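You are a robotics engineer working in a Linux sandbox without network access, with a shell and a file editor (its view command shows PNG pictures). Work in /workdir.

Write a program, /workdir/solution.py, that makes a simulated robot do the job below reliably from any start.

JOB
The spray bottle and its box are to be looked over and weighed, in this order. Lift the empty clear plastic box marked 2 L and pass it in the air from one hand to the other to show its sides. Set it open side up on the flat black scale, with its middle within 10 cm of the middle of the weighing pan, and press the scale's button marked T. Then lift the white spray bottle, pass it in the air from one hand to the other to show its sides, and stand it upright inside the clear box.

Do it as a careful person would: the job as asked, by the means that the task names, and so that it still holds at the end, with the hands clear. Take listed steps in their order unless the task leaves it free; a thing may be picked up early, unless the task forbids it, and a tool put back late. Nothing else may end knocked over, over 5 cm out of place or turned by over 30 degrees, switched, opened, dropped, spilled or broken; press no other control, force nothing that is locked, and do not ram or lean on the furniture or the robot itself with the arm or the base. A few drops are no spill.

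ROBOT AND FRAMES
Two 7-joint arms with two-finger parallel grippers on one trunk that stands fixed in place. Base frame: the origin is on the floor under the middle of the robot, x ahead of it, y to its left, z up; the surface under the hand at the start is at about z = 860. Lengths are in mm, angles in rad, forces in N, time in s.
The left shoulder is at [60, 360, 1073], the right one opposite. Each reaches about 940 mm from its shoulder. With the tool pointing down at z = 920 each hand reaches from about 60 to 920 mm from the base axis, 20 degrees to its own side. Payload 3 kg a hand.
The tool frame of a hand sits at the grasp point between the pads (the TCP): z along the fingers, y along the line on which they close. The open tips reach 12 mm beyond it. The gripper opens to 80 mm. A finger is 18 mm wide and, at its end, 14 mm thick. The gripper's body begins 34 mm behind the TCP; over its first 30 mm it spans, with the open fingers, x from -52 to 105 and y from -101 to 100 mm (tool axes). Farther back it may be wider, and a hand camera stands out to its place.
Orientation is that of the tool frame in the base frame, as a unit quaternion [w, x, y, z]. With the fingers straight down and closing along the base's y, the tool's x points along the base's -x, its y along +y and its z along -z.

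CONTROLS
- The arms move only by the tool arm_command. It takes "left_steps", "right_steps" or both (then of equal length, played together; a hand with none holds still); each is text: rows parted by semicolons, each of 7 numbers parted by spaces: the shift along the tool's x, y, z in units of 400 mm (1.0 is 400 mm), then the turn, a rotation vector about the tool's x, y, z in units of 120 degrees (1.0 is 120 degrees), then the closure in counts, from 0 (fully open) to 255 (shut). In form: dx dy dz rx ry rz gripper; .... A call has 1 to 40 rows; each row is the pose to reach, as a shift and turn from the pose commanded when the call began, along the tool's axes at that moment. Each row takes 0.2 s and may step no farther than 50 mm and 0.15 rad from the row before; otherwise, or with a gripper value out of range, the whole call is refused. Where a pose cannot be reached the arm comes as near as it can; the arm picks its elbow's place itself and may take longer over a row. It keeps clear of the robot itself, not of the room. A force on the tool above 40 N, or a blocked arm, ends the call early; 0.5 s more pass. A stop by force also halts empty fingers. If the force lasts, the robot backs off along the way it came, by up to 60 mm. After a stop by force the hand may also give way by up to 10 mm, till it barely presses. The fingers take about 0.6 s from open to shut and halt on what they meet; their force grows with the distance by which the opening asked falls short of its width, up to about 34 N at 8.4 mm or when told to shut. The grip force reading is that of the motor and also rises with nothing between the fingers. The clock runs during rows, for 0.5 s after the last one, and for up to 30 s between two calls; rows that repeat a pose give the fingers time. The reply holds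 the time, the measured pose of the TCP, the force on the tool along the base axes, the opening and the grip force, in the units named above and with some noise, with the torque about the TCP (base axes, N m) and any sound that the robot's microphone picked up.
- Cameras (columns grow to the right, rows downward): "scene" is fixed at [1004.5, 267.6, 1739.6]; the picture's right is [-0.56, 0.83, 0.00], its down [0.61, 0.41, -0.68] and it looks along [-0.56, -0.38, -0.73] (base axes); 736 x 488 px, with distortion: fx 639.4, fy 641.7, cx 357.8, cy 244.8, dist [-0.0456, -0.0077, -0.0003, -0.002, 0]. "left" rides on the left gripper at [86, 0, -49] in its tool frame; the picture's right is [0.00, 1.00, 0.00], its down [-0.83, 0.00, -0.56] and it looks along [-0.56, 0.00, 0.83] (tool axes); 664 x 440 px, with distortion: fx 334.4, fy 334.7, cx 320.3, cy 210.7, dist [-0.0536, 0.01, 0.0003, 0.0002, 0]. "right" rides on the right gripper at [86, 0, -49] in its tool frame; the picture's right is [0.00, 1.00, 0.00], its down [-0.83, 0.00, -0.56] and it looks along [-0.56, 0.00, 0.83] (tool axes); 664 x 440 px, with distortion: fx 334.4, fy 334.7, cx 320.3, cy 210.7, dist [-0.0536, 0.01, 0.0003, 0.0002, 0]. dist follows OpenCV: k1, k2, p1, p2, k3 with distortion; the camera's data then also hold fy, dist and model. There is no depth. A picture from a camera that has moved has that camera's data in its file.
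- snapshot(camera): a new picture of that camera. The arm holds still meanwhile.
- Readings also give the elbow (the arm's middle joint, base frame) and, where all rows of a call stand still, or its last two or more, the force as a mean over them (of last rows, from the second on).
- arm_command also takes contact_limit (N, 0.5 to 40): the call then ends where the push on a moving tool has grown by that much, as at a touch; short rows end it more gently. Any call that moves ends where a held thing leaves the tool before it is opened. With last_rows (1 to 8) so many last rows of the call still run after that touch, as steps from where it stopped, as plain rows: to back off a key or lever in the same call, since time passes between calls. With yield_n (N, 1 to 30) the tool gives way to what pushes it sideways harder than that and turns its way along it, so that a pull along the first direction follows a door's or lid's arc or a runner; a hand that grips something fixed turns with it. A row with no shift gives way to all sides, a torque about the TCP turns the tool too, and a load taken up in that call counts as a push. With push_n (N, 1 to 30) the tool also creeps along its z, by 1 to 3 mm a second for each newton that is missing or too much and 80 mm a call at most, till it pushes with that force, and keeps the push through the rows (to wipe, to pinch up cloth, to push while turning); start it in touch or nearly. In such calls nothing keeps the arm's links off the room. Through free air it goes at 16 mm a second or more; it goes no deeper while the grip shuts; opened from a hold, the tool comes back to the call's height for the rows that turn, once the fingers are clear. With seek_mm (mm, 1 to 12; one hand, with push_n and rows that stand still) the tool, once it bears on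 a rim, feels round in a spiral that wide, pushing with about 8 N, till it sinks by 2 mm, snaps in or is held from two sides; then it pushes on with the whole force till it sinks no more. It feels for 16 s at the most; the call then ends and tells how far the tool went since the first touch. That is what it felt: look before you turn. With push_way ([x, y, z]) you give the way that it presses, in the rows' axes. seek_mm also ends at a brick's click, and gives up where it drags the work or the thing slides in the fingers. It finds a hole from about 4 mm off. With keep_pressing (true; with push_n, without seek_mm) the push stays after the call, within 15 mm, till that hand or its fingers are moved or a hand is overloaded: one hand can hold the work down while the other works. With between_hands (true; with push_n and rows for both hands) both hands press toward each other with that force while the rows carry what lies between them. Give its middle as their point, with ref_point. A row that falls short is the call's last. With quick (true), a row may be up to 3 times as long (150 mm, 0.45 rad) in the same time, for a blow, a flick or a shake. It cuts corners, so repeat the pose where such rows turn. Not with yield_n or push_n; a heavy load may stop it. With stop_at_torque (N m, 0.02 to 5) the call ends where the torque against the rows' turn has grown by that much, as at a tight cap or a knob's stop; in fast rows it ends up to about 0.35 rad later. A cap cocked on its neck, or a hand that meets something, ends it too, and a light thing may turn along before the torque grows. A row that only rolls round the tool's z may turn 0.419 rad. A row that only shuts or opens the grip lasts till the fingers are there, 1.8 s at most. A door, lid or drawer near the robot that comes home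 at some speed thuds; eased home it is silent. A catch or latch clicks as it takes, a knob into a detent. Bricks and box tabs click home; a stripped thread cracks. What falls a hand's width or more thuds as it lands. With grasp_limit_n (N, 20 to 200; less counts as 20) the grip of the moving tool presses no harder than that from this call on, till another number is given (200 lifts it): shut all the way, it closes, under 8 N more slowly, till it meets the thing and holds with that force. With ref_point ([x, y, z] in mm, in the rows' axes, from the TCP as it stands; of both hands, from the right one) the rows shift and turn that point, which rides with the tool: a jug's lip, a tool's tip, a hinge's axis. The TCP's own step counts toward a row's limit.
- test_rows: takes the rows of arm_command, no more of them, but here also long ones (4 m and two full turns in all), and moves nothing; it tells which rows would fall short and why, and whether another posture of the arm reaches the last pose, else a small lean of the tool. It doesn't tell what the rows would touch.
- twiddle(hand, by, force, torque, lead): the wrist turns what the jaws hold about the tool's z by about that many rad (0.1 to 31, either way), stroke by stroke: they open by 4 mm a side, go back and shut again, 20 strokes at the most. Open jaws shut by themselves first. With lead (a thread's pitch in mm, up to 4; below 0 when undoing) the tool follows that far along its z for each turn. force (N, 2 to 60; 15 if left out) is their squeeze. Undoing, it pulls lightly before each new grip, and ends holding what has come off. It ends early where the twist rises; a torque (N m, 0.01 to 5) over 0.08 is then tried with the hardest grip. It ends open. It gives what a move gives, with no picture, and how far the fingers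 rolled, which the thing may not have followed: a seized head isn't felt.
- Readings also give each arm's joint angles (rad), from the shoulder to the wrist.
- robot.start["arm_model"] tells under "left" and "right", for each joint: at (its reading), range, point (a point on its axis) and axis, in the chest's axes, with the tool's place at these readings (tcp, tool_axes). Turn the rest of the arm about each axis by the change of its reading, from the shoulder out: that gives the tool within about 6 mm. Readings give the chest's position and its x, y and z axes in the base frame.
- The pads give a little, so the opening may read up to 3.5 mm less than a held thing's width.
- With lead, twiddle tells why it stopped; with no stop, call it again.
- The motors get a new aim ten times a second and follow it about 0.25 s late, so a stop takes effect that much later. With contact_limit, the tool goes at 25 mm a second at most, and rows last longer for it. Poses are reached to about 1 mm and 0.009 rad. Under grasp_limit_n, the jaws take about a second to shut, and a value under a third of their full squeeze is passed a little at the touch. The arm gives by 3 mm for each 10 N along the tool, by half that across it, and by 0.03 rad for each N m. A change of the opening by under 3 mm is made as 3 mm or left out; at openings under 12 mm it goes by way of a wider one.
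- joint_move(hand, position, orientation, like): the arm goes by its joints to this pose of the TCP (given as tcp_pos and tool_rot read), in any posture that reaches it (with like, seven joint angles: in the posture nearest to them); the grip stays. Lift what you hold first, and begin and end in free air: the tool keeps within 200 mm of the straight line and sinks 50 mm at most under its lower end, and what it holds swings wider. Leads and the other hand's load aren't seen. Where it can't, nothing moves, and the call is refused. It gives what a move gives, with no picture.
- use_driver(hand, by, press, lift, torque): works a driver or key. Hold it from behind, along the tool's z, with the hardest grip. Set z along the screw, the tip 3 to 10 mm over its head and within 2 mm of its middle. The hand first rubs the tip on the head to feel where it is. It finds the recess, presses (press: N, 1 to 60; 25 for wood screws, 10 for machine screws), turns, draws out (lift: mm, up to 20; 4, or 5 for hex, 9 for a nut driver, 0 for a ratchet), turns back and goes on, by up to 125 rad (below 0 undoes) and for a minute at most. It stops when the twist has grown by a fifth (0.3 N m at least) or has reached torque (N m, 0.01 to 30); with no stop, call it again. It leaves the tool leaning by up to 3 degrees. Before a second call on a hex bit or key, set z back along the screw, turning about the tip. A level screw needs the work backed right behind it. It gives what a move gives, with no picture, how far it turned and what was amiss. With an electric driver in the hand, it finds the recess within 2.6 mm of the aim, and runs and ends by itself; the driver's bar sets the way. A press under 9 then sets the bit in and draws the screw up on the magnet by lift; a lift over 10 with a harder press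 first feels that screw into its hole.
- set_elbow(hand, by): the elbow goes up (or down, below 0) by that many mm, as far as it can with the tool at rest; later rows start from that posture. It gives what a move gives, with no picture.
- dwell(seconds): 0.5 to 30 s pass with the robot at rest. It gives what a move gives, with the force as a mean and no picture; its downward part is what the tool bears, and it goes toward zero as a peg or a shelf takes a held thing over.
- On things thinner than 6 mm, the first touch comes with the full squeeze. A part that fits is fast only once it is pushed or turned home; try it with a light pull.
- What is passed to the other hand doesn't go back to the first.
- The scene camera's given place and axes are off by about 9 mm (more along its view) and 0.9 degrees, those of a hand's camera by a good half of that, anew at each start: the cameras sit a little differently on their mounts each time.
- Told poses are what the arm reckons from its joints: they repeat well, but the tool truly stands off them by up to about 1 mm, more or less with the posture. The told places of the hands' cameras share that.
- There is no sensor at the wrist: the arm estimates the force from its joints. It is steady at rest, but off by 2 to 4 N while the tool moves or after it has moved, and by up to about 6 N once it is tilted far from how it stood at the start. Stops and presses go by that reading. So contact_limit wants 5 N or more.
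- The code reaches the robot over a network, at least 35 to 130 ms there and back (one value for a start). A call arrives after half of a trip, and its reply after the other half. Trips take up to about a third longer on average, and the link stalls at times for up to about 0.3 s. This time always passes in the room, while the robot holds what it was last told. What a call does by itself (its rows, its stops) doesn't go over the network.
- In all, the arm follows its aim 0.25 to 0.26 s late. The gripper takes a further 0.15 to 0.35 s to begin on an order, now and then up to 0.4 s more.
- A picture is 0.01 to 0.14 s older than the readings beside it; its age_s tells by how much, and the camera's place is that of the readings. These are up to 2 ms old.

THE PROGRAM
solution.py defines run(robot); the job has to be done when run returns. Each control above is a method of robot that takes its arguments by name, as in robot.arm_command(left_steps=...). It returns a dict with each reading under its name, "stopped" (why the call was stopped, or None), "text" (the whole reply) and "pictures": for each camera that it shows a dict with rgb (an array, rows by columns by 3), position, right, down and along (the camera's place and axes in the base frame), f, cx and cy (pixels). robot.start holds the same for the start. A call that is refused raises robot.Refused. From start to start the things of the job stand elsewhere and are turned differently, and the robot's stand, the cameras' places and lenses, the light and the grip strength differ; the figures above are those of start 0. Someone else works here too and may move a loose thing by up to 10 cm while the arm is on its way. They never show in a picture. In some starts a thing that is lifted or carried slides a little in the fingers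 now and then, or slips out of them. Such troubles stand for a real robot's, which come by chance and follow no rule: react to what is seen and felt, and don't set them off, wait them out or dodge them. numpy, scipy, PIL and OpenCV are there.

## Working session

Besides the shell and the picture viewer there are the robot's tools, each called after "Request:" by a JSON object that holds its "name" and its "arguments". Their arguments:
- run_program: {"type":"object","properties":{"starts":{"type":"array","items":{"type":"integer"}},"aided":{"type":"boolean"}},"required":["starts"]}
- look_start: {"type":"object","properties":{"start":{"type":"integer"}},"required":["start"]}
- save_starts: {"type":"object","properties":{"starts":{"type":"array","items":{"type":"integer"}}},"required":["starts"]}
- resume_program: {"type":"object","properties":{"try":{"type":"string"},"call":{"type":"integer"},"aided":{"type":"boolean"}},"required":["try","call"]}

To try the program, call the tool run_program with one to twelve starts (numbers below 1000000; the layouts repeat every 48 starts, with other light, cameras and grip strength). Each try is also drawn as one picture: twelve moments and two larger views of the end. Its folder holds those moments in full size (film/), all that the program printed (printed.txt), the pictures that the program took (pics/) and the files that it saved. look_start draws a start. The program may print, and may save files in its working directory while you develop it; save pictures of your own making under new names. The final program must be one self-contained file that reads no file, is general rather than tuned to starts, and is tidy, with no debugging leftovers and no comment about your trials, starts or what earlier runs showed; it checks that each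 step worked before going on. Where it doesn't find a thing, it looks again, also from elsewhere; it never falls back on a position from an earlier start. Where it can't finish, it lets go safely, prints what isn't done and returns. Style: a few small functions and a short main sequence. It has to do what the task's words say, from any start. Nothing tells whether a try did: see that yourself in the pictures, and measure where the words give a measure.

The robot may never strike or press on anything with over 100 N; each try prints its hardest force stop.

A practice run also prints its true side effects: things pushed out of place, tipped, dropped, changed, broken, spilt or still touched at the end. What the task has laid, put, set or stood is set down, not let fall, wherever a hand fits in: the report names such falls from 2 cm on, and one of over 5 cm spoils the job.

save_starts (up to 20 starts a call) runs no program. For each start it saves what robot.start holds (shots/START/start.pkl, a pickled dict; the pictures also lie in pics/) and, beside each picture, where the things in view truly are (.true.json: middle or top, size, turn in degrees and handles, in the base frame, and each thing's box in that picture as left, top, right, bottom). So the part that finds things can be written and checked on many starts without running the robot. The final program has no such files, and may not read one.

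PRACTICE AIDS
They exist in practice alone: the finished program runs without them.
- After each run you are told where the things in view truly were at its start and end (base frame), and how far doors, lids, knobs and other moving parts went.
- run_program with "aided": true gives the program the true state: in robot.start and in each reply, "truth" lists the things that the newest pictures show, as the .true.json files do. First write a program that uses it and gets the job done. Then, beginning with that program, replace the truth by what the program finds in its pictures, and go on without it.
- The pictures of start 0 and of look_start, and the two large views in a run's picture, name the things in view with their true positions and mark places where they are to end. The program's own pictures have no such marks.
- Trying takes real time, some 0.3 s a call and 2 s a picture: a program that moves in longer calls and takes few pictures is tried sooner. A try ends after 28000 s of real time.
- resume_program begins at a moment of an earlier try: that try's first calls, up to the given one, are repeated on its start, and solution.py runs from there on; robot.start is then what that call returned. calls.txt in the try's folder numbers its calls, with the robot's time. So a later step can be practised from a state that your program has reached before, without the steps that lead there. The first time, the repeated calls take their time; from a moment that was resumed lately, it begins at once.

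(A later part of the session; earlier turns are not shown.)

```bash
cd /workdir && sed -n 1,330p solution.py
```

```text
"""Pass the clear box from hand to hand, tare it on the scale, then pass the spray bottle and stand it in the box.

Poses are 4x4 matrices in the base frame, lengths are in mm and headings in degrees.
"""
from collections import namedtuple
from itertools import combinations

import cv2
import numpy as np
from numpy.linalg import inv, norm
from scipy.ndimage import gaussian_filter1d
from scipy.optimize import least_squares
from scipy.spatial.transform import Rotation

HANDS = ("left", "right")
OTHER = {"left": "right", "right": "left"}
SIDE = {"left": 1, "right": -1}
TABLE = 860.0
TRAVEL = 1270.0         # height at which a hand clears everything on the table
LOW = 45                # height at which things are carried over the bare table
PAN, BOX_FLOOR = 18, 4  # heights over the foot of the scale and of the box
REACH = 60              # pixels searched on either side of an expected edge
SEEN = 0.33             # edge support from which an outline counts as found


class Trouble(Exception):
    """A step did not work out and has to be tried again."""


# ---------------------------------------------------------------- geometry

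def frame(point=(0, 0, 0), turn=(0, 0, 0)):
    """Pose from a point and a rotation vector."""
    pose = np.eye(4)
    pose[:3, :3], pose[:3, 3] = Rotation.from_rotvec(np.radians(turn)).as_matrix(), point
    return pose


def level(point, yaw=0):
    return frame(point, (0, 0, yaw))


def tool(point, yaw=0, lean=0, roll=0):
    """Hand pose with the fingers down, then leaning toward the heading yaw and rolled sideways."""
    return level(point, yaw) @ frame(turn=(0, -lean, 0)) @ frame(turn=(roll, 0, 0)) @ frame(turn=(0, 180, 0))


def place(pose, points):
    return np.asarray(points, float) @ pose[:3, :3].T + pose[:3, 3]


def raised(pose, by):
    return frame((0, 0, by)) @ pose


def backed(pose, by):
    return pose @ frame((0, 0, -by))


def turn_of(pose):
    return np.degrees(Rotation.from_matrix(pose[:3, :3]).as_rotvec())


def heading(vector):
    return np.degrees(np.arctan2(vector[1], vector[0]))


def wrap(angle):
    return (angle + 180) % 360 - 180


def near(a, b, mm, degrees):
    return norm(a[:3, 3] - b[:3, 3]) < mm and norm(turn_of(inv(a) @ b)) < degrees


def facing(box, yaw):
    """Of the two equal poses of the box, the one whose long axis points nearer to yaw."""
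    return box if abs(wrap(heading(box[:, 0]) - yaw)) <= 90 else box @ level((0, 0, 0), 180)


def viewpoint(point, yaw, pitch, distance):
    """Hand pose whose camera looks at a point along the heading yaw, pitched down."""
    return tool(point, yaw, 56 - pitch) @ frame((0.56 * distance - 86, 0, 49 - 0.83 * distance))


def wrist(hand, pose):
    """Heading of a hand pose, unwrapped about the middle of the wrist's range, and its offset from that middle."""
    middle = heading(pose[:2, 3] - (60, 360 * SIDE[hand])) - 45 * SIDE[hand]
    offset = wrap(heading(pose[:, 1]) - 90 - middle)
    return middle + offset, offset


def between(hand, a, b, share):
    """Pose on the way from a to b, turning the way round that the wrist allows."""
    u, v = wrist(hand, a)[0], wrist(hand, b)[0]
    lean_a, lean_b = inv(level(a[:3, 3], u)) @ a, inv(level(b[:3, 3], v)) @ b
    point = a[:3, 3] + (b[:3, 3] - a[:3, 3]) * share
    return level(point, u + (v - u) * share) @ lean_a @ frame(turn=turn_of(inv(lean_a) @ lean_b) * share)


# ---------------------------------------------------------------- the things

def slab(half_x, half_y, radius, heights, x=0, y=0):
    """Corners of a rounded rectangle at each of the heights."""
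    arc = np.radians(np.concatenate([np.linspace(a, a + 90, 5) for a in (0, 90, 180, 270)]))
    signs = np.repeat([(1, 1), (-1, 1), (-1, -1), (1, -1)], 5, axis=0)
    outline = signs * (half_x - radius, half_y - radius) + radius * np.c_[np.cos(arc), np.sin(arc)] + (x, y)
    return np.vstack([np.c_[outline, np.full(20, z)] for z in heights])


def prism(profile, half_y):
    return np.array([(x, y, z) for x, z in profile for y in (-half_y, half_y)], float)


def ring(half_x, half_y, radius, height, x=0):
    """Evenly spaced points round a rounded rectangle."""
    corners = slab(half_x, half_y, radius, [height, height], x)[:21]
    along = np.r_[0, np.cumsum(norm(np.diff(corners, axis=0), axis=1))]
    return np.column_stack([np.interp(np.arange(0, along[-1], 14), along, c) for c in corners.T])


# Weights on the logarithms of red, green and blue by which a part stands out from what is round it.
PALE, TEAL, DARK, LIGHT = (-0.5, 0, 1.5), (-1, 0.5, 0.5), (-1, 0, 0), (0, 1, 0)

# parts: convex pieces with their colours. probes: (cue, points at one height, weight) for the coarse search,
# which tries the yaws. floors: the heights at which it can come to stand.
Thing = namedtuple("Thing", "name parts probes yaws floors")
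BOX = Thing("box",
            [(slab(126, 85, 48, [74, 82]), PALE), (np.vstack([slab(99, 61, 30, [1]), slab(114, 74, 36, [74])]), PALE),
             (slab(116, 46, 7, [27, 74]), PALE)],
            [("pale", ring(121, 81, 42, 82), 1), ("pale", ring(128, 88, 48, 82), -1)],
            range(0, 180, 4), (TABLE, TABLE + PAN))
SCALE = Thing("scale",  # the origin lies under the middle of the pan
              [(np.vstack([slab(106.5, 80.5, 20, [7], -19.5), slab(109.5, 83.5, 20, [PAN], -19.5)]), DARK),
               (slab(12.5, 30.3, 1, [PAN], -103.5), LIGHT)],
              [("dark", ring(105.5, 79.5, 16, PAN, -19.5), 1), ("dark", ring(113.5, 87.5, 24, PAN, -19.5), -1),
               ("dark", ring(9, 27, 2, PAN, -103.5), -0.5)],
              range(0, 360, 4), (TABLE,))
BOTTLE = Thing("bottle",  # x points along the nozzle
               [(np.vstack([slab(52, 29, 28, [3, 95]), slab(46, 26, 25, [118]), slab(18, 16, 16, [170])]), PALE),
                (slab(14, 14, 14, [170, 207]), PALE), (slab(16, 16, 16, [207, 226]), TEAL),
                (prism([(-35, 238), (-30, 257), (-22, 265), (45, 269), (47, 249), (15, 238), (-15, 236)], 11), PALE),
                (prism([(-35, 238), (-37, 228), (-33, 225), (-15, 236)], 11), PALE),
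                (slab(6, 7.5, 2, [252, 267], 53), TEAL)],
               [("teal", [(0, 0, 216)], 0.6), ("teal", [(53, 0, 260)], 0.6), ("teal", [(41, 0, 225)], 0.2),
                ("white", [(x, 0, 258) for x in (-20, 0, 20, 38)], 0.4), ("white", [(0, 0, 185)], 0.1),
                ("white", [(-20, 0, 135), (20, 0, 135)], 0.2)],
               range(0, 360, 8), (TABLE, TABLE + PAN + BOX_FLOOR))
FALLEN = Thing("bottle",  # lying on a flat side: the origin is under its foot, and x points to its head
               [(corners[:, [2, 0, 1]] + (0, 0, 28), colour) for corners, colour in BOTTLE.parts[:3]],
               [("pale", ring(55, 48, 25, 28, 58), 1), ("pale", ring(62, 56, 30, 28, 58), -1),
                ("teal", [(216, 0, 36)], 0.6), ("white", [(x, 0, 40) for x in (150, 185, 253)], 0.4)],
               range(0, 360, 6), (TABLE,))
BUTTON = (-104, -55, 21)

# pose: the hand in the thing's frame. widths: the openings that a good hold gives.
# play: how far the thing may shift along and turn about the hand's axes while it is held.
Grasp = namedtuple("Grasp", "thing pose widths play")
WALL_PLAY, HEAD_PLAY = (5, 2, 5, 2, 3, 2), (4, 0.7, 4, 0.3, 3, 0.3)
BOX_END = Grasp(BOX, tool((116, 0, 53), -90, 0, -12), (1.2, 24), WALL_PLAY)
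BOX_SIDE = Grasp(BOX, tool((-35, 70, 58), 0, 0, -12), (1.2, 9), WALL_PLAY)
# The bottle hangs steadily only from its head, so both hands share that when it is passed.
HEAD_TOP = [Grasp(BOTTLE, tool((0, 0, 246), yaw), (19, 29), HEAD_PLAY) for yaw in (0, 180)]
HEAD_FRONT = Grasp(BOTTLE, tool((19, 0, 251), 180, 25), (19, 29), HEAD_PLAY)
HEAD_BACK = Grasp(BOTTLE, tool((-17, 0, 249), 0, 70), (19, 29), HEAD_PLAY)
NECK = Grasp(FALLEN, tool((182, 0, 27)), (24, 44), HEAD_PLAY)


# ---------------------------------------------------------------- seeing

def sample(image, pixels, mode=cv2.INTER_LINEAR):
    return cv2.remap(image, np.float32(pixels), None, mode)


def table_grid(cell, height=TABLE):
    x, y = np.mgrid[250:1020:cell, -820:700:cell]
    return np.dstack([x, y, np.full(x.shape, height)])


class View:
    """A picture of a hand camera, with the hand's own fingers masked out."""

    def __init__(self, hand, picture, tcp, opening, mount):
        self.hand, self.tcp, self.opening, self.told = hand, tcp, opening, np.eye(4)
        self.told[:3] = np.column_stack([picture[key] for key in ("right", "down", "along", "position")])
        self.lens = (picture["f"], picture["fy"]), (picture["cx"], picture["cy"]), picture["dist"]
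        self.log = cv2.GaussianBlur(np.log(np.float32(picture["rgb"]) + 20), (0, 0), 0.8)
        self.seat(mount)

    def seat(self, mount):
        """Apply the correction for how the camera sits on its mount."""
        self.pose, self.clear = self.told @ mount, np.ones(self.log.shape[:2], np.float32)
        half = self.opening / 2
        finger = np.vstack([slab(11, 10, 1, [14], y=half + 8), slab(13, 24, 1, [-34], y=half + 22)])
        for side in (1, -1):
            self.hide(place(self.tcp, finger * (1, side, 1)))

    def hide(self, points):
        cv2.fillConvexPoly(self.clear, cv2.convexHull(np.int32(self.project(points))), 0)

    def project(self, points):
        focal, centre, dist = self.lens
        local = place(inv(self.pose), points)
        flat = np.clip(local[..., :2] / np.maximum(local[..., 2:], 1e-3), -1.6, 1.6)
        r2 = (flat ** 2).sum(-1, keepdims=True)
        return np.float32(flat * (1 + dist[0] * r2 + dist[1] * r2 ** 2) * focal + centre)

    def cue(self, name):
        """Map of a colour, or of the inner (+) and outer (-) sides of pale or dark edges."""
        red, green, blue = self.log.transpose(2, 0, 1)
        if name == "teal":
            found = np.clip(np.minimum(green - red, blue - red + 0.1) * 5 - 0.75, 0, 1) * (abs(blue - green) < 0.35)
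        elif name == "white":
            found = np.clip((blue - red + 0.35) * 6, 0, 1) * np.clip((red - 4.3) * 3, 0, 1) - 0.3
        else:
            shade = self.log @ np.float32(PALE if name == "pale" else DARK)
            found = np.tanh((shade - cv2.GaussianBlur(shade, (0, 0), 5)) * 12)
        return np.float32(found * self.clear)


def table_texture(view, grid):
    """The table top as if seen from straight above, and where the view covers it."""
    pixels = view.project(grid)
    grey = sample(view.log.mean(2), pixels)
    covered = cv2.erode(np.uint8(sample(view.clear, pixels) > 0.99), np.ones((41, 41), np.uint8))
    return cv2.GaussianBlur(grey, (0, 0), 0.7) - cv2.GaussianBlur(grey, (0, 0), 6), covered


def matches(first, second):
    """Pairs of cells at which two table textures show the same mark."""
    shared = np.pad((first[1] & second[1])[45:-45, 45:-45], 45)
    corners = cv2.goodFeaturesToTrack(np.clip(first[0], -0.1, 0.1), 250, 0.002, 14, mask=shared, blockSize=9)
    pairs = []
    for col, row in [] if corners is None else np.int32(corners[:, 0]):
        patch, area = first[0][row - 14:row + 15, col - 14:col + 15], second[0][row - 44:row + 45, col - 44:col + 45]
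        score = cv2.matchTemplate(area, patch, cv2.TM_CCOEFF_NORMED)
        i, j = np.unravel_index(score.argmax(), score.shape)
        if score[i, j] > 0.7 and 0 < i < 60 and 0 < j < 60:
            cuts = score[i - 1:i + 2, j], score[i, j - 1:j + 2]
            fine = [(c - a) / (4 * b - 2 * a - 2 * c + 1e-9) for a, b, c in cuts]
            pairs.append([(row, col, 0), (row + i - 30 + fine[0], col + j - 30 + fine[1], 0)])
    return np.reshape(pairs, (-1, 2, 3))


def calibrate(views):
    """Mount corrections of both cameras that make all views agree about the marks on the table."""
    grid = table_grid(1)
    textures = {view: table_texture(view, grid) for view in views}
    pairs = []
    for both in combinations(views, 2):
        marks = matches(*map(textures.get, both)) + grid[0, 0]
        pairs.append([(view, place(inv(view.pose), marks[:, k])) for k, view in enumerate(both)])

    def mounts(x):
        return {hand: frame(part[:3], part[3:]) for hand, part in zip(HANDS, x.reshape(2, 6))}

    def misses(x):
        out, mount = [x / np.tile([12, 12, 12, 1, 1, 1], 2)], mounts(x)
        for pair in pairs:
            spots, slopes = [], []
            for view, rays in pair:
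                camera = view.told @ mount[view.hand]
                rays = rays @ camera[:3, :3].T
                slopes.append((rays[:, 0] + 1j * rays[:, 1]) / rays[:, 2])
                spots.append(complex(*camera[:2, 3]) + slopes[-1] * (TABLE - camera[2, 3]))
            # A mark above the table misses only along the parallax, so its miss across it still counts.
            miss = (spots[0] - spots[1]) * np.exp(-1j * np.angle(slopes[0] - slopes[1]))
            out += [miss.real, miss.imag]
        return np.concatenate(out)

    x = np.zeros(12)
    for scale, loss in ((6, "cauchy"), (3, "cauchy"), (1.5, "cauchy"), (0.7, "arctan")):
        x = least_squares(misses, x, loss=loss, f_scale=scale).x
    if np.mean(abs(misses(x)) < 0.5) < 0.2:
        raise Trouble("the cameras disagree about the table")
    return mounts(x)


def candidates(views, thing, height, cell=3):
    """The likeliest poses of a thing that stands at the given height."""
    cues = {name: [view.cue(name) for view in views] for name in {probe[0] for probe in thing.probes}}
    layers = []
    for name, points, weight in thing.probes:
        grid = table_grid(cell, height + points[0][2])
        layer = sum(sample(cue, view.project(grid)) for view, cue in zip(views, cues[name]))
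        layers += [(layer * weight / len(points), point) for point in points]
    peaks = []
    for yaw in thing.yaws:
        turn = level((0, 0, 0), yaw)[:2, :3] / cell
        score = sum(np.roll(layer, -np.int32(np.round(turn @ point)), (0, 1)) for layer, point in layers)
        peaks.append((score.max(), level((*grid.reshape(-1, 3)[score.argmax(), :2], height), yaw)))
    poses = []
    for _, pose in sorted(peaks, key=lambda peak: -peak[0]):
        if not any(near(pose, other, 20, 14) for other in poses):
            poses.append(pose)
    return poses[:4]


def edges(view, parts, pose):
    """How outline points shift with the pose, the edge strength along their normals, and the share in view."""
    labels, rows = np.zeros_like(view.clear), []
    far_first = sorted(parts, key=lambda p: (p[1] != DARK, -norm(place(pose, p[0].mean(0)) - view.pose[:3, 3])))
    for label, (corners, colour) in enumerate(far_first, 1):
        pixels = view.project(place(pose, corners))
        hull = cv2.convexHull(pixels, returnPoints=False)[:, 0]
        cv2.fillConvexPoly(labels, np.int32(np.round(pixels[hull])), label)
        for a, b in zip(hull, np.roll(hull, -1)):
            du, dv = pixels[b] - pixels[a]
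            length = np.hypot(du, dv)
            count = int(length / (3 if colour == TEAL else 6) + 0.6)
            spots = [corners[a] + (corners[b] - corners[a]) * (i + 0.5) / count for i in range(count)]
            rows += [(*spot, dv / length, -du / length, label, *colour) for spot in spots]
    if not rows:
        return np.zeros((0, 6)), np.zeros((0, 2 * REACH + 1)), 0
    points, normals, label, colour = np.split(np.array(rows), [3, 5, 6], axis=1)
    pixels = view.project(place(pose, points))
    lines = pixels[:, None] + normals[:, None] * np.arange(-REACH - 1, REACH + 2)[:, None]
    inner, outer = sample(labels, lines[:, [REACH - 1, REACH + 3]], cv2.INTER_NEAREST).T
    clear = sample(view.clear, lines) > 0.99
    visible = (inner == label[:, 0]) & ((outer == 0) | (colour != PALE).any(1)) & clear[:, REACH + 1]
    shade = (sample(view.log, lines) * colour[:, None]).sum(2)
    strength = np.tanh(8 * np.maximum(shade[:, :-2] - shade[:, 2:], 0)) * clear[:, :-2] * clear[:, 2:]
    shifts = [((view.project(place(pose @ frame(d[:3], d[3:]), points)) - pixels) * normals).sum(1) for d in np.eye(6)]
    return np.column_stack(shifts)[visible], strength[visible], clear[:, REACH + 1].mean()


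def support(strength):
    """How much stronger the edges are on an outline than beside it."""
    on, *beside = (strength[:, REACH + k - 2:REACH + k + 3].max(1).mean() for k in (0, -24, -16, -9, 9, 16, 24))
    return on - np.mean(beside)
```

Request:
{"name": "run_program", "arguments": {"starts": [274,275,276,277,278,279,280,281,282,283,284,285]}}

```text
start 274: the program ran to its end; ended at 240 s after 112 calls; force stops 0; side effects: none; picture: runs/062_start274/film.png
truly, at the start (base frame, mm): finished parts box middle [472.0, 138.0, 901.0], turned -63.0 degrees; bench scale pan top [783.0, -150.0, 878.0], turned -90.0 degrees; bench scale tare button middle [679.0, -205.0, 879.0], slid to -0.0 (shut 0.0, open 2.0); spray bottle middle [425.0, -212.0, 995.0], turned -83.0 degrees; tray top [472.0, 138.0, 864.0], turned -63.0 degrees; spray bottle trigger middle [420.0, -175.0, 1085.0], turned to -0.0 degrees (shut 0.0, open 20.0); printed peg middle [670.0, 155.0, 875.0], turned -90.0 degrees; thick printed peg middle [655.0, 105.0, 875.0], turned -90.0 degrees; index card middle [680.0, 285.0, 861.0], turned -94.0 degrees; printed hook middle [751.0, 121.0, 864.0], turned -65.0 degrees; filament scrap middle [683.0, -278.0, 861.0], turned -60.0 degrees; printed base plate middle [785.0, 265.0, 866.0], turned -86.0 degrees; printed hook middle [681.0, 34.0, 864.0], turned -140.0 degrees; printed test cube middle [760.0, 15.0, 870.0], turned -75.0 degrees; printer file button middle [752.0, -444.0, 889.0], slid to -0.0 (shut 0.0, open 2.0); bench scale middle [765.0, -150.0, 869.0], turned -90.0 degrees
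truly, at the end (base frame, mm): finished parts box middle [789.0, -118.0, 919.0], turned -54.0 degrees; bench scale pan top [783.0, -150.0, 878.0], turned -90.0 degrees; bench scale tare button middle [679.0, -205.0, 879.0], slid to -0.0 (shut 0.0, open 2.0); spray bottle middle [781.0, -102.0, 1017.0], turned 134.0 degrees; tray top [789.0, -118.0, 882.0], turned -54.0 degrees
truly, parts that move: bench scale tare button slides from 0 (shut) to 2 (open) mm: -0 at the start, -0 to 2 on the way, -0 at the end; spray bottle trigger turns from 0 (shut) to 20 (open) degrees: -0 at the start, -0 to -0 on the way, -0 at the end; printer file button slides from 0 (shut) to 2 (open) mm: -0 at the start, -0 to -0 on the way, -0 at the end; print head slides from 0 (shut) to 100 (open) mm: 90 at the start, 90 to 90 on the way, 90 at the end; printer heat button slides from 0 (shut) to 2 (open) mm: -0 at the start, -0 to -0 on the way, -0 at the end; printer spool turns from 0 (shut) to 360 (open) degrees: -0 at the start, -0 to -0 on the way, -0 at the end; printer print button slides from 0 (shut) to 2 (open) mm: -0 at the start, -0 to -0 on the way, -0 at the end; printer power switch turns from -11 (shut) to 11 (open) degrees: -11 at the start, -11 to -11 on the way, -11 at the end
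Done: the bottle stands in the tared box on the scale.

start 275: the program ran to its end; ended at 235 s after 111 calls; force stops 0; side effects: none; picture: runs/062_start275/film.png
truly, at the start (base frame, mm): finished parts box middle [569.0, 344.0, 901.0], turned 88.0 degrees; bench scale pan top [833.0, -100.0, 878.0], turned -90.0 degrees; bench scale tare button middle [729.0, -155.0, 879.0], slid to -0.0 (shut 0.0, open 2.0); spray bottle middle [603.0, -73.0, 995.0], turned 160.0 degrees; tray top [569.0, 344.0, 864.0], turned 88.0 degrees; spray bottle trigger middle [638.0, -85.0, 1085.0], turned to -0.0 degrees (shut 0.0, open 20.0); filament scrap middle [733.0, -228.0, 861.0], turned -60.0 degrees; index card middle [730.0, 335.0, 861.0], turned -94.0 degrees; index card middle [735.0, 485.0, 861.0], turned -87.0 degrees; printed peg middle [720.0, 205.0, 875.0], turned -90.0 degrees; printed hook middle [731.0, 84.0, 864.0], turned -140.0 degrees; bench scale middle [815.0, -100.0, 869.0], turned -90.0 degrees; thick printed peg middle [705.0, 155.0, 875.0], turned -90.0 degrees; printed base plate middle [835.0, 315.0, 866.0], turned -86.0 degrees
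truly, at the end (base frame, mm): finished parts box middle [839.0, -66.0, 919.0], turned 126.0 degrees; bench scale pan top [833.0, -100.0, 878.0], turned -90.0 degrees; bench scale tare button middle [729.0, -155.0, 879.0], slid to -0.0 (shut 0.0, open 2.0); spray bottle middle [825.0, -53.0, 1017.0], turned 134.0 degrees; tray top [839.0, -66.0, 882.0], turned 126.0 degrees
truly, parts that move: bench scale tare button slides from 0 (shut) to 2 (open) mm: -0 at the start, -0 to 2 on the way, -0 at the end; spray bottle trigger turns from 0 (shut) to 20 (open) degrees: -0 at the start, -0 to -0 on the way, -0 at the end; printer file button slides from 0 (shut) to 2 (open) mm: -0 at the start, -0 to -0 on the way, -0 at the end; print head slides from 0 (shut) to 100 (open) mm: 90 at the start, 90 to 90 on the way, 90 at the end; print bed slides from -32 (shut) to 32 (open) mm: 0 at the start, 0 to 0 on the way, 0 at the end; printer spool turns from 0 (shut) to 360 (open) degrees: -0 at the start, -0 to -0 on the way, -0 at the end; printer carriage slides from -55 (shut) to 30 (open) mm: 0 at the start, 0 to 0 on the way, 0 at the end; printer power switch turns from -11 (shut) to 11 (open) degrees: -11 at the start, -11 to -11 on the way, -11 at the end
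Done: the bottle stands in the tared box on the scale.

start 276: the program ran to its end; ended at 236 s after 114 calls; force stops 0; side effects: none; picture: runs/062_start276/film.png
truly, at the start (base frame, mm): finished parts box middle [500.0, 170.0, 901.0], turned -98.0 degrees; bench scale pan top [833.0, -200.0, 878.0], turned -90.0 degrees; bench scale tare button middle [729.0, -255.0, 879.0], slid to -0.0 (shut 0.0, open 2.0); spray bottle middle [464.0, -159.0, 995.0], turned -112.0 degrees; tray top [500.0, 170.0, 864.0], turned -98.0 degrees; spray bottle trigger middle [477.0, -125.0, 1085.0], turned to -0.0 degrees (shut 0.0, open 20.0); filament scrap middle [733.0, -328.0, 861.0], turned -60.0 degrees; index card middle [730.0, 235.0, 861.0], turned -94.0 degrees; printed peg middle [720.0, 105.0, 875.0], turned -90.0 degrees; thick printed peg middle [705.0, 55.0, 875.0], turned -90.0 degrees; bench scale middle [815.0, -200.0, 869.0], turned -90.0 degrees; index card middle [735.0, 385.0, 861.0], turned -87.0 degrees; printed base plate middle [835.0, 215.0, 866.0], turned -86.0 degrees; printer file button middle [802.0, -494.0, 889.0], slid to -0.0 (shut 0.0, open 2.0); printed hook middle [731.0, -16.0, 864.0], turned -140.0 degrees; printed hook middle [801.0, 71.0, 864.0], turned -65.0 degrees
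truly, at the end (base frame, mm): finished parts box middle [841.0, -167.0, 919.0], turned -54.0 degrees; bench scale pan top [833.0, -200.0, 878.0], turned -90.0 degrees; bench scale tare button middle [729.0, -255.0, 879.0], slid to -0.0 (shut 0.0, open 2.0); spray bottle middle [832.0, -152.0, 1017.0], turned 134.0 degrees; tray top [841.0, -167.0, 882.0], turned -54.0 degrees
truly, parts that move: bench scale tare button slides from 0 (shut) to 2 (open) mm: -0 at the start, -0 to 2 on the way, -0 at the end; spray bottle trigger turns from 0 (shut) to 20 (open) degrees: -0 at the start, -0 to -0 on the way, -0 at the end; printer file button slides from 0 (shut) to 2 (open) mm: -0 at the start, -0 to -0 on the way, -0 at the end; printer heat button slides from 0 (shut) to 2 (open) mm: -0 at the start, -0 to -0 on the way, -0 at the end; printer power switch turns from -11 (shut) to 11 (open) degrees: -11 at the start, -11 to -11 on the way, -11 at the end; print head slides from 0 (shut) to 100 (open) mm: 90 at the start, 90 to 90 on the way, 90 at the end; print bed slides from -32 (shut) to 32 (open) mm: 0 at the start, 0 to 0 on the way, 0 at the end; printer spool turns from 0 (shut) to 360 (open) degrees: -0 at the start, -0 to -0 on the way, -0 at the end
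Done: the bottle stands in the tared box on the scale.

start 277: the program ran to its end; ended at 242 s after 113 calls; force stops 0; side effects: none; picture: runs/062_start277/film.png
truly, at the start (base frame, mm): finished parts box middle [494.0, 48.0, 901.0], turned 99.0 degrees; bench scale pan top [783.0, -200.0, 878.0], turned -90.0 degrees; bench scale tare button middle [679.0, -255.0, 879.0], slid to -0.0 (shut 0.0, open 2.0); spray bottle middle [433.0, -239.0, 995.0], turned -71.0 degrees; tray top [494.0, 48.0, 864.0], turned 99.0 degrees; spray bottle trigger middle [421.0, -204.0, 1085.0], turned to -0.0 degrees (shut 0.0, open 20.0); printed peg middle [670.0, 105.0, 875.0], turned -90.0 degrees; thick printed peg middle [655.0, 55.0, 875.0], turned -90.0 degrees; index card middle [680.0, 235.0, 861.0], turned -94.0 degrees; printed hook middle [751.0, 71.0, 864.0], turned -65.0 degrees; printed base plate middle [785.0, 215.0, 866.0], turned -86.0 degrees; printed hook middle [681.0, -16.0, 864.0], turned -140.0 degrees; print head middle [891.0, -501.0, 1080.0], slid to 90.0 (shut 0.0, open 100.0); filament scrap middle [683.0, -328.0, 861.0], turned -60.0 degrees; printer file button middle [752.0, -494.0, 889.0], slid to -0.0 (shut 0.0, open 2.0); printed test cube middle [760.0, -35.0, 870.0], turned -75.0 degrees
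truly, at the end (base frame, mm): finished parts box middle [790.0, -166.0, 919.0], turned 126.0 degrees; bench scale pan top [783.0, -200.0, 878.0], turned -90.0 degrees; bench scale tare button middle [679.0, -255.0, 879.0], slid to -0.0 (shut 0.0, open 2.0); spray bottle middle [782.0, -150.0, 1017.0], turned 134.0 degrees; tray top [790.0, -166.0, 882.0], turned 126.0 degrees
truly, parts that move: bench scale tare button slides from 0 (shut) to 2 (open) mm: -0 at the start, -0 to 2 on the way, -0 at the end; spray bottle trigger turns from 0 (shut) to 20 (open) degrees: -0 at the start, -0 to -0 on the way, -0 at the end; print head slides from 0 (shut) to 100 (open) mm: 90 at the start, 90 to 90 on the way, 90 at the end; printer file button slides from 0 (shut) to 2 (open) mm: -0 at the start, -0 to -0 on the way, -0 at the end; printer heat button slides from 0 (shut) to 2 (open) mm: -0 at the start, -0 to -0 on the way, -0 at the end; printer print button slides from 0 (shut) to 2 (open) mm: -0 at the start, -0 to -0 on the way, -0 at the end; printer power switch turns from -11 (shut) to 11 (open) degrees: -11 at the start, -11 to -11 on the way, -11 at the end; print bed slides from -32 (shut) to 32 (open) mm: 0 at the start, 0 to 0 on the way, 0 at the end
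Done: the bottle stands in the tared box on the scale.

start 278: the program ran to its end; ended at 320 s after 145 calls; force stops 0; side effects: none; picture: runs/062_start278/film.png
truly, at the start (base frame, mm): finished parts box middle [533.0, 133.0, 901.0], turned 92.0 degrees; bench scale pan top [783.0, -150.0, 878.0], turned -90.0 degrees; bench scale tare button middle [679.0, -205.0, 879.0], slid to -0.0 (shut 0.0, open 2.0); spray bottle middle [438.0, -109.0, 995.0], turned -61.0 degrees; tray top [533.0, 133.0, 864.0], turned 92.0 degrees; spray bottle trigger middle [420.0, -77.0, 1085.0], turned to -0.0 degrees (shut 0.0, open 20.0); thick printed peg middle [655.0, 105.0, 875.0], turned -90.0 degrees; printed peg middle [670.0, 155.0, 875.0], turned -90.0 degrees; printed hook middle [681.0, 34.0, 864.0], turned -140.0 degrees; filament scrap middle [683.0, -278.0, 861.0], turned -60.0 degrees; index card middle [680.0, 285.0, 861.0], turned -94.0 degrees; print head middle [891.0, -451.0, 1080.0], slid to 90.0 (shut 0.0, open 100.0); printed hook middle [751.0, 121.0, 864.0], turned -65.0 degrees; printer file button middle [752.0, -444.0, 889.0], slid to -0.0 (shut 0.0, open 2.0); printer heat button middle [752.0, -476.0, 889.0], slid to -0.0 (shut 0.0, open 2.0); printed test cube middle [760.0, 15.0, 870.0], turned -75.0 degrees
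truly, at the end (base frame, mm): finished parts box middle [790.0, -116.0, 919.0], turned 125.0 degrees; bench scale pan top [783.0, -150.0, 878.0], turned -90.0 degrees; bench scale tare button middle [679.0, -205.0, 879.0], slid to -0.0 (shut 0.0, open 2.0); spray bottle middle [778.0, -100.0, 1017.0], turned 134.0 degrees; tray top [790.0, -116.0, 882.0], turned 125.0 degrees
truly, parts that move: bench scale tare button slides from 0 (shut) to 2 (open) mm: -0 at the start, -0 to 2 on the way, -0 at the end; spray bottle trigger turns from 0 (shut) to 20 (open) degrees: -0 at the start, -0 to -0 on the way, -0 at the end; print head slides from 0 (shut) to 100 (open) mm: 90 at the start, 90 to 90 on the way, 90 at the end; printer file button slides from 0 (shut) to 2 (open) mm: -0 at the start, -0 to -0 on the way, -0 at the end; printer heat button slides from 0 (shut) to 2 (open) mm: -0 at the start, -0 to -0 on the way, -0 at the end; printer print button slides from 0 (shut) to 2 (open) mm: -0 at the start, -0 to -0 on the way, -0 at the end; printer power switch turns from -11 (shut) to 11 (open) degrees: -11 at the start, -11 to -11 on the way, -11 at the end; print bed slides from -32 (shut) to 32 (open) mm: 0 at the start, 0 to 0 on the way, 0 at the end
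Trouble while trying to set the box on the scale: the box has tipped in the right hand
Done: the bottle stands in the tared box on the scale.

start 279: the program ran to its end; ended at 233 s after 111 calls; force stops 0; side effects: none; picture: runs/062_start279/film.png
truly, at the start (base frame, mm): finished parts box middle [538.0, 108.0, 901.0], turned 6.0 degrees; bench scale pan top [833.0, -150.0, 878.0], turned -90.0 degrees; bench scale tare button middle [729.0, -205.0, 879.0], slid to -0.0 (shut 0.0, open 2.0); spray bottle middle [595.0, -170.0, 995.0], turned 144.0 degrees; tray top [538.0, 108.0, 864.0], turned 6.0 degrees; spray bottle trigger middle [625.0, -191.0, 1085.0], turned to -0.0 degrees (shut 0.0, open 20.0); printed peg middle [720.0, 155.0, 875.0], turned -90.0 degrees; thick printed peg middle [705.0, 105.0, 875.0], turned -90.0 degrees; index card middle [730.0, 285.0, 861.0], turned -94.0 degrees; filament scrap middle [733.0, -278.0, 861.0], turned -60.0 degrees; printed hook middle [801.0, 121.0, 864.0], turned -65.0 degrees; printed hook middle [731.0, 34.0, 864.0], turned -140.0 degrees; printed base plate middle [835.0, 265.0, 866.0], turned -86.0 degrees; index card middle [735.0, 435.0, 861.0], turned -87.0 degrees; printed test cube middle [810.0, 15.0, 870.0], turned -75.0 degrees; printer file button middle [802.0, -444.0, 889.0], slid to -0.0 (shut 0.0, open 2.0)
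truly, at the end (base frame, mm): finished parts box middle [839.0, -120.0, 919.0], turned 127.0 degrees; bench scale pan top [833.0, -150.0, 878.0], turned -90.0 degrees; bench scale tare button middle [729.0, -205.0, 879.0], slid to -0.0 (shut 0.0, open 2.0); spray bottle middle [826.0, -104.0, 1017.0], turned 135.0 degrees; tray top [839.0, -120.0, 882.0], turned 127.0 degrees
truly, parts that move: bench scale tare button slides from 0 (shut) to 2 (open) mm: -0 at the start, -0 to 2 on the way, -0 at the end; spray bottle trigger turns from 0 (shut) to 20 (open) degrees: -0 at the start, -0 to -0 on the way, -0 at the end; printer file button slides from 0 (shut) to 2 (open) mm: -0 at the start, -0 to -0 on the way, -0 at the end; print bed slides from -32 (shut) to 32 (open) mm: 0 at the start, 0 to 0 on the way, 0 at the end; printer carriage slides from -55 (shut) to 30 (open) mm: 0 at the start, 0 to 0 on the way, 0 at the end; print head slides from 0 (shut) to 100 (open) mm: 90 at the start, 90 to 90 on the way, 90 at the end; printer power switch turns from -11 (shut) to 11 (open) degrees: -11 at the start, -11 to -11 on the way, -11 at the end; printer print button slides from 0 (shut) to 2 (open) mm: -0 at the start, -0 to -0 on the way, -0 at the end
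Done: the bottle stands in the tared box on the scale.

start 280: the program ran to its end; ended at 346 s after 165 calls; force stops 0; side effects: none; picture: runs/062_start280/film.png
truly, at the start (base frame, mm): finished parts box middle [425.0, 220.0, 901.0], turned -85.0 degrees; bench scale pan top [733.0, -100.0, 878.0], turned -90.0 degrees; bench scale tare button middle [629.0, -155.0, 879.0], slid to -0.0 (shut 0.0, open 2.0); spray bottle middle [470.0, -170.0, 995.0], turned 88.0 degrees; tray top [425.0, 220.0, 864.0], turned -85.0 degrees; spray bottle trigger middle [469.0, -207.0, 1085.0], turned to -0.0 degrees (shut 0.0, open 20.0); print head middle [841.0, -401.0, 1080.0], slid to 90.0 (shut 0.0, open 100.0); thick printed peg middle [605.0, 155.0, 875.0], turned -90.0 degrees; printed peg middle [620.0, 205.0, 875.0], turned -90.0 degrees; filament scrap middle [633.0, -228.0, 861.0], turned -60.0 degrees; printer file button middle [702.0, -394.0, 889.0], slid to -0.0 (shut 0.0, open 2.0); index card middle [630.0, 335.0, 861.0], turned -94.0 degrees; printer heat button middle [702.0, -426.0, 889.0], slid to -0.0 (shut 0.0, open 2.0); printer spool middle [908.0, -400.0, 1138.0], turned to -0.0 degrees (shut 0.0, open 360.0); printer print button middle [702.0, -458.0, 889.0], slid to -0.0 (shut 0.0, open 2.0); printed hook middle [631.0, 84.0, 864.0], turned -140.0 degrees
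truly, at the end (base frame, mm): finished parts box middle [741.0, -66.0, 919.0], turned -53.0 degrees; bench scale tare button middle [629.0, -155.0, 879.0], slid to -0.0 (shut 0.0, open 2.0); spray bottle middle [731.0, -50.0, 1017.0], turned 135.0 degrees; tray top [741.0, -66.0, 882.0], turned -53.0 degrees
truly, parts that move: bench scale tare button slides from 0 (shut) to 2 (open) mm: -0 at the start, -0 to 2 on the way, -0 at the end; spray bottle trigger turns from 0 (shut) to 20 (open) degrees: -0 at the start, -0 to -0 on the way, -0 at the end; print head slides from 0 (shut) to 100 (open) mm: 90 at the start, 90 to 90 on the way, 90 at the end; printer file button slides from 0 (shut) to 2 (open) mm: -0 at the start, -0 to -0 on the way, -0 at the end; printer heat button slides from 0 (shut) to 2 (open) mm: -0 at the start, -0 to -0 on the way, -0 at the end; printer spool turns from 0 (shut) to 360 (open) degrees: -0 at the start, -0 to -0 on the way, -0 at the end; printer print button slides from 0 (shut) to 2 (open) mm: -0 at the start, -0 to -0 on the way, -0 at the end; print bed slides from -32 (shut) to 32 (open) mm: 0 at the start, 0 to 0 on the way, 0 at the end
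Trouble while trying to pass the box from the left hand to the right: the box has tipped in the left hand
Trouble while trying to pass the box from the left hand to the right: the box hangs askew in the left hand
Trouble while trying to pass the box from the left hand to the right: something is in the way under the box
Done: the bottle stands in the tared box on the scale.

start 281: the program ran to its end; ended at 234 s after 112 calls; force stops 0; side effects: none; picture: runs/062_start281/film.png
truly, at the start (base frame, mm): finished parts box middle [510.0, 115.0, 901.0], turned -80.0 degrees; bench scale pan top [783.0, -150.0, 878.0], turned -90.0 degrees; bench scale tare button middle [679.0, -205.0, 879.0], slid to -0.0 (shut 0.0, open 2.0); spray bottle middle [574.0, -307.0, 995.0], turned 121.0 degrees; tray top [510.0, 115.0, 864.0], turned -80.0 degrees; spray bottle trigger middle [593.0, -339.0, 1085.0], turned to -0.0 degrees (shut 0.0, open 20.0); thick printed peg middle [655.0, 105.0, 875.0], turned -90.0 degrees; print head middle [891.0, -452.0, 1080.0], slid to 90.0 (shut 0.0, open 100.0); printed peg middle [670.0, 155.0, 875.0], turned -90.0 degrees; filament scrap middle [683.0, -278.0, 861.0], turned -60.0 degrees; printed hook middle [681.0, 34.0, 864.0], turned -140.0 degrees; printer file button middle [752.0, -444.0, 889.0], slid to -0.0 (shut 0.0, open 2.0); printer spool middle [958.0, -450.0, 1138.0], turned to -0.0 degrees (shut 0.0, open 360.0); printer heat button middle [752.0, -476.0, 889.0], slid to -0.0 (shut 0.0, open 2.0); index card middle [680.0, 285.0, 861.0], turned -94.0 degrees; print bed middle [870.0, -450.0, 933.0], slid to 0.0 (shut -32.0, open 32.0)
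truly, at the end (base frame, mm): finished parts box middle [788.0, -118.0, 919.0], turned -54.0 degrees; bench scale pan top [783.0, -150.0, 878.0], turned -90.0 degrees; bench scale tare button middle [679.0, -205.0, 879.0], slid to -0.0 (shut 0.0, open 2.0); spray bottle middle [778.0, -101.0, 1017.0], turned 134.0 degrees; tray top [788.0, -118.0, 882.0], turned -54.0 degrees
truly, parts that move: bench scale tare button slides from 0 (shut) to 2 (open) mm: -0 at the start, -0 to 2 on the way, -0 at the end; spray bottle trigger turns from 0 (shut) to 20 (open) degrees: -0 at the start, -0 to -0 on the way, -0 at the end; print head slides from 0 (shut) to 100 (open) mm: 90 at the start, 90 to 90 on the way, 90 at the end; printer file button slides from 0 (shut) to 2 (open) mm: -0 at the start, -0 to -0 on the way, -0 at the end; printer spool turns from 0 (shut) to 360 (open) degrees: -0 at the start, -0 to -0 on the way, -0 at the end; printer heat button slides from 0 (shut) to 2 (open) mm: -0 at the start, -0 to -0 on the way, -0 at the end; print bed slides from -32 (shut) to 32 (open) mm: 0 at the start, 0 to 0 on the way, 0 at the end; printer print button slides from 0 (shut) to 2 (open) mm: -0 at the start, -0 to -0 on the way, -0 at the end
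Done: the bottle stands in the tared box on the scale.

start 282: the program ran to its end; ended at 268 s after 124 calls; force stops 0; side effects: none; picture: runs/062_start282/film.png
truly, at the start (base frame, mm): finished parts box middle [537.0, 294.0, 901.0], turned 156.0 degrees; bench scale pan top [833.0, -200.0, 878.0], turned -90.0 degrees; bench scale tare button middle [729.0, -255.0, 879.0], slid to -0.0 (shut 0.0, open 2.0); spray bottle middle [588.0, 80.0, 995.0], turned -133.0 degrees; tray top [537.0, 294.0, 864.0], turned 156.0 degrees; spray bottle trigger middle [613.0, 107.0, 1085.0], turned to -0.0 degrees (shut 0.0, open 20.0); index card middle [730.0, 235.0, 861.0], turned -94.0 degrees; printed peg middle [720.0, 105.0, 875.0], turned -90.0 degrees; thick printed peg middle [705.0, 55.0, 875.0], turned -90.0 degrees; filament scrap middle [733.0, -328.0, 861.0], turned -60.0 degrees; bench scale middle [815.0, -200.0, 869.0], turned -90.0 degrees; index card middle [735.0, 385.0, 861.0], turned -87.0 degrees; print head middle [941.0, -502.0, 1080.0], slid to 90.0 (shut 0.0, open 100.0); printed hook middle [731.0, -16.0, 864.0], turned -140.0 degrees; printed test cube middle [810.0, -35.0, 870.0], turned -75.0 degrees
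truly, at the end (base frame, mm): finished parts box middle [841.0, -168.0, 919.0], turned 125.0 degrees; bench scale pan top [833.0, -200.0, 878.0], turned -90.0 degrees; bench scale tare button middle [729.0, -255.0, 879.0], slid to -0.0 (shut 0.0, open 2.0); spray bottle middle [832.0, -153.0, 1017.0], turned 134.0 degrees; tray top [841.0, -168.0, 882.0], turned 125.0 degrees
truly, parts that move: bench scale tare button slides from 0 (shut) to 2 (open) mm: -0 at the start, -0 to 2 on the way, -0 at the end; spray bottle trigger turns from 0 (shut) to 20 (open) degrees: -0 at the start, -0 to -0 on the way, -0 at the end; print head slides from 0 (shut) to 100 (open) mm: 90 at the start, 90 to 90 on the way, 90 at the end; printer file button slides from 0 (shut) to 2 (open) mm: -0 at the start, -0 to -0 on the way, -0 at the end; printer power switch turns from -11 (shut) to 11 (open) degrees: -11 at the start, -11 to -11 on the way, -11 at the end; print bed slides from -32 (shut) to 32 (open) mm: 0 at the start, 0 to 0 on the way, 0 at the end; printer carriage slides from -55 (shut) to 30 (open) mm: 0 at the start, 0 to 0 on the way, 0 at the end; printer spool turns from 0 (shut) to 360 (open) degrees: -0 at the start, -0 to -0 on the way, -0 at the end
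Done: the bottle stands in the tared box on the scale.

start 283: the program ran to its end; ended at 247 s after 114 calls; force stops 0; side effects: none; picture: runs/062_start283/film.png
truly, at the start (base frame, mm): finished parts box middle [447.0, 189.0, 901.0], turned -86.0 degrees; bench scale pan top [733.0, -200.0, 878.0], turned -90.0 degrees; bench scale tare button middle [629.0, -255.0, 879.0], slid to -0.0 (shut 0.0, open 2.0); spray bottle middle [421.0, -129.0, 995.0], turned -128.0 degrees; tray top [447.0, 189.0, 864.0], turned -86.0 degrees; spray bottle trigger middle [443.0, -100.0, 1085.0], turned to -0.0 degrees (shut 0.0, open 20.0); printed peg middle [620.0, 105.0, 875.0], turned -90.0 degrees; thick printed peg middle [605.0, 55.0, 875.0], turned -90.0 degrees; index card middle [630.0, 235.0, 861.0], turned -94.0 degrees; filament scrap middle [633.0, -328.0, 861.0], turned -60.0 degrees; printed hook middle [701.0, 71.0, 864.0], turned -65.0 degrees; printed base plate middle [735.0, 215.0, 866.0], turned -86.0 degrees; printed hook middle [631.0, -16.0, 864.0], turned -140.0 degrees; bench scale middle [715.0, -200.0, 869.0], turned -90.0 degrees; index card middle [635.0, 385.0, 861.0], turned -87.0 degrees; printed test cube middle [710.0, -35.0, 870.0], turned -75.0 degrees
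truly, at the end (base frame, mm): finished parts box middle [741.0, -167.0, 919.0], turned -54.0 degrees; bench scale pan top [733.0, -200.0, 878.0], turned -90.0 degrees; bench scale tare button middle [629.0, -255.0, 879.0], slid to -0.0 (shut 0.0, open 2.0); spray bottle middle [729.0, -154.0, 1017.0], turned 135.0 degrees; tray top [741.0, -167.0, 882.0], turned -54.0 degrees; spray bottle trigger middle [755.0, -180.0, 1107.0], turned to -0.0 degrees (shut 0.0, open 20.0)
truly, parts that move: bench scale tare button slides from 0 (shut) to 2 (open) mm: -0 at the start, -0 to 2 on the way, -0 at the end; spray bottle trigger turns from 0 (shut) to 20 (open) degrees: -0 at the start, -0 to -0 on the way, -0 at the end; print head slides from 0 (shut) to 100 (open) mm: 90 at the start, 90 to 90 on the way, 90 at the end; printer spool turns from 0 (shut) to 360 (open) degrees: -0 at the start, -0 to -0 on the way, -0 at the end; printer file button slides from 0 (shut) to 2 (open) mm: -0 at the start, -0 to -0 on the way, -0 at the end; print bed slides from -32 (shut) to 32 (open) mm: 0 at the start, 0 to 0 on the way, 0 at the end; printer power switch turns from -11 (shut) to 11 (open) degrees: -11 at the start, -11 to -11 on the way, -11 at the end; printer heat button slides from 0 (shut) to 2 (open) mm: -0 at the start, -0 to -0 on the way, -0 at the end
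Done: the bottle stands in the tared box on the scale.

start 284: the program ran to its end; ended at 281 s after 137 calls; force stops 0; side effects: none; picture: runs/062_start284/film.png
truly, at the start (base frame, mm): finished parts box middle [506.0, 124.0, 901.0], turned 76.0 degrees; bench scale pan top [783.0, -150.0, 878.0], turned -90.0 degrees; bench scale tare button middle [679.0, -205.0, 879.0], slid to -0.0 (shut 0.0, open 2.0); spray bottle middle [547.0, -181.0, 995.0], turned 119.0 degrees; tray top [506.0, 124.0, 864.0], turned 76.0 degrees; spray bottle trigger middle [565.0, -213.0, 1085.0], turned to -0.0 degrees (shut 0.0, open 20.0); thick printed peg middle [655.0, 105.0, 875.0], turned -90.0 degrees; printed peg middle [670.0, 155.0, 875.0], turned -90.0 degrees; filament scrap middle [683.0, -278.0, 861.0], turned -60.0 degrees; printed hook middle [681.0, 34.0, 864.0], turned -140.0 degrees; printed hook middle [751.0, 121.0, 864.0], turned -65.0 degrees; index card middle [680.0, 285.0, 861.0], turned -94.0 degrees; bench scale middle [765.0, -150.0, 869.0], turned -90.0 degrees; printed test cube middle [760.0, 15.0, 870.0], turned -75.0 degrees; print head middle [891.0, -452.0, 1080.0], slid to 90.0 (shut 0.0, open 100.0); printer file button middle [752.0, -444.0, 889.0], slid to -0.0 (shut 0.0, open 2.0)
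truly, at the end (base frame, mm): finished parts box middle [790.0, -120.0, 919.0], turned 125.0 degrees; bench scale pan top [783.0, -150.0, 878.0], turned -90.0 degrees; bench scale tare button middle [679.0, -205.0, 879.0], slid to -0.0 (shut 0.0, open 2.0); spray bottle middle [778.0, -108.0, 1017.0], turned 133.0 degrees; tray top [790.0, -120.0, 882.0], turned 125.0 degrees
truly, parts that move: bench scale tare button slides from 0 (shut) to 2 (open) mm: -0 at the start, -0 to 2 on the way, -0 at the end; spray bottle trigger turns from 0 (shut) to 20 (open) degrees: -0 at the start, -0 to -0 on the way, -0 at the end; print head slides from 0 (shut) to 100 (open) mm: 90 at the start, 90 to 90 on the way, 90 at the end; printer file button slides from 0 (shut) to 2 (open) mm: -0 at the start, -0 to -0 on the way, -0 at the end; printer heat button slides from 0 (shut) to 2 (open) mm: -0 at the start, -0 to -0 on the way, -0 at the end; printer print button slides from 0 (shut) to 2 (open) mm: -0 at the start, -0 to -0 on the way, -0 at the end; print bed slides from -32 (shut) to 32 (open) mm: 0 at the start, 0 to 0 on the way, 0 at the end; printer spool turns from 0 (shut) to 360 (open) degrees: -0 at the start, -0 to -0 on the way, -0 at the end
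Trouble while trying to pass the box from the left hand to the right: the box slipped out of the left hand
Done: the bottle stands in the tared box on the scale.

start 285: the program ran to its end; ended at 234 s after 112 calls; force stops 0; side effects: none; picture: runs/062_start285/film.png
truly, at the start (base frame, mm): finished parts box middle [425.0, 103.0, 901.0], turned 103.0 degrees; bench scale pan top [733.0, -100.0, 878.0], turned -90.0 degrees; bench scale tare button middle [629.0, -155.0, 879.0], slid to -0.0 (shut 0.0, open 2.0); spray bottle middle [444.0, -282.0, 995.0], turned 155.0 degrees; tray top [425.0, 103.0, 864.0], turned 103.0 degrees; spray bottle trigger middle [478.0, -297.0, 1085.0], turned to -0.0 degrees (shut 0.0, open 20.0); thick printed peg middle [605.0, 155.0, 875.0], turned -90.0 degrees; printed peg middle [620.0, 205.0, 875.0], turned -90.0 degrees; printed hook middle [631.0, 84.0, 864.0], turned -140.0 degrees; index card middle [630.0, 335.0, 861.0], turned -94.0 degrees; printer file button middle [702.0, -394.0, 889.0], slid to -0.0 (shut 0.0, open 2.0); printed hook middle [701.0, 171.0, 864.0], turned -65.0 degrees; print head middle [841.0, -402.0, 1080.0], slid to 90.0 (shut 0.0, open 100.0); printer heat button middle [702.0, -426.0, 889.0], slid to -0.0 (shut 0.0, open 2.0); printer print button middle [702.0, -458.0, 889.0], slid to -0.0 (shut 0.0, open 2.0); filament scrap middle [633.0, -228.0, 861.0], turned -60.0 degrees
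truly, at the end (base frame, mm): finished parts box middle [738.0, -69.0, 919.0], turned 126.0 degrees; bench scale pan top [733.0, -100.0, 878.0], turned -90.0 degrees; bench scale tare button middle [629.0, -155.0, 879.0], slid to -0.0 (shut 0.0, open 2.0); spray bottle middle [731.0, -51.0, 1017.0], turned 135.0 degrees; tray top [738.0, -69.0, 882.0], turned 126.0 degrees
truly, parts that move: bench scale tare button slides from 0 (shut) to 2 (open) mm: -0 at the start, -0 to 2 on the way, -0 at the end; spray bottle trigger turns from 0 (shut) to 20 (open) degrees: -0 at the start, -0 to -0 on the way, -0 at the end; printer file button slides from 0 (shut) to 2 (open) mm: -0 at the start, -0 to -0 on the way, -0 at the end; print head slides from 0 (shut) to 100 (open) mm: 90 at the start, 90 to 90 on the way, 90 at the end; printer heat button slides from 0 (shut) to 2 (open) mm: -0 at the start, -0 to -0 on the way, -0 at the end; printer print button slides from 0 (shut) to 2 (open) mm: -0 at the start, -0 to -0 on the way, -0 at the end; printer power switch turns from -11 (shut) to 11 (open) degrees: -11 at the start, -11 to -11 on the way, -11 at the end; print bed slides from -32 (shut) to 32 (open) mm: 0 at the start, 0 to 0 on the way, 0 at the end
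Done: the bottle stands in the tared box on the scale.
```

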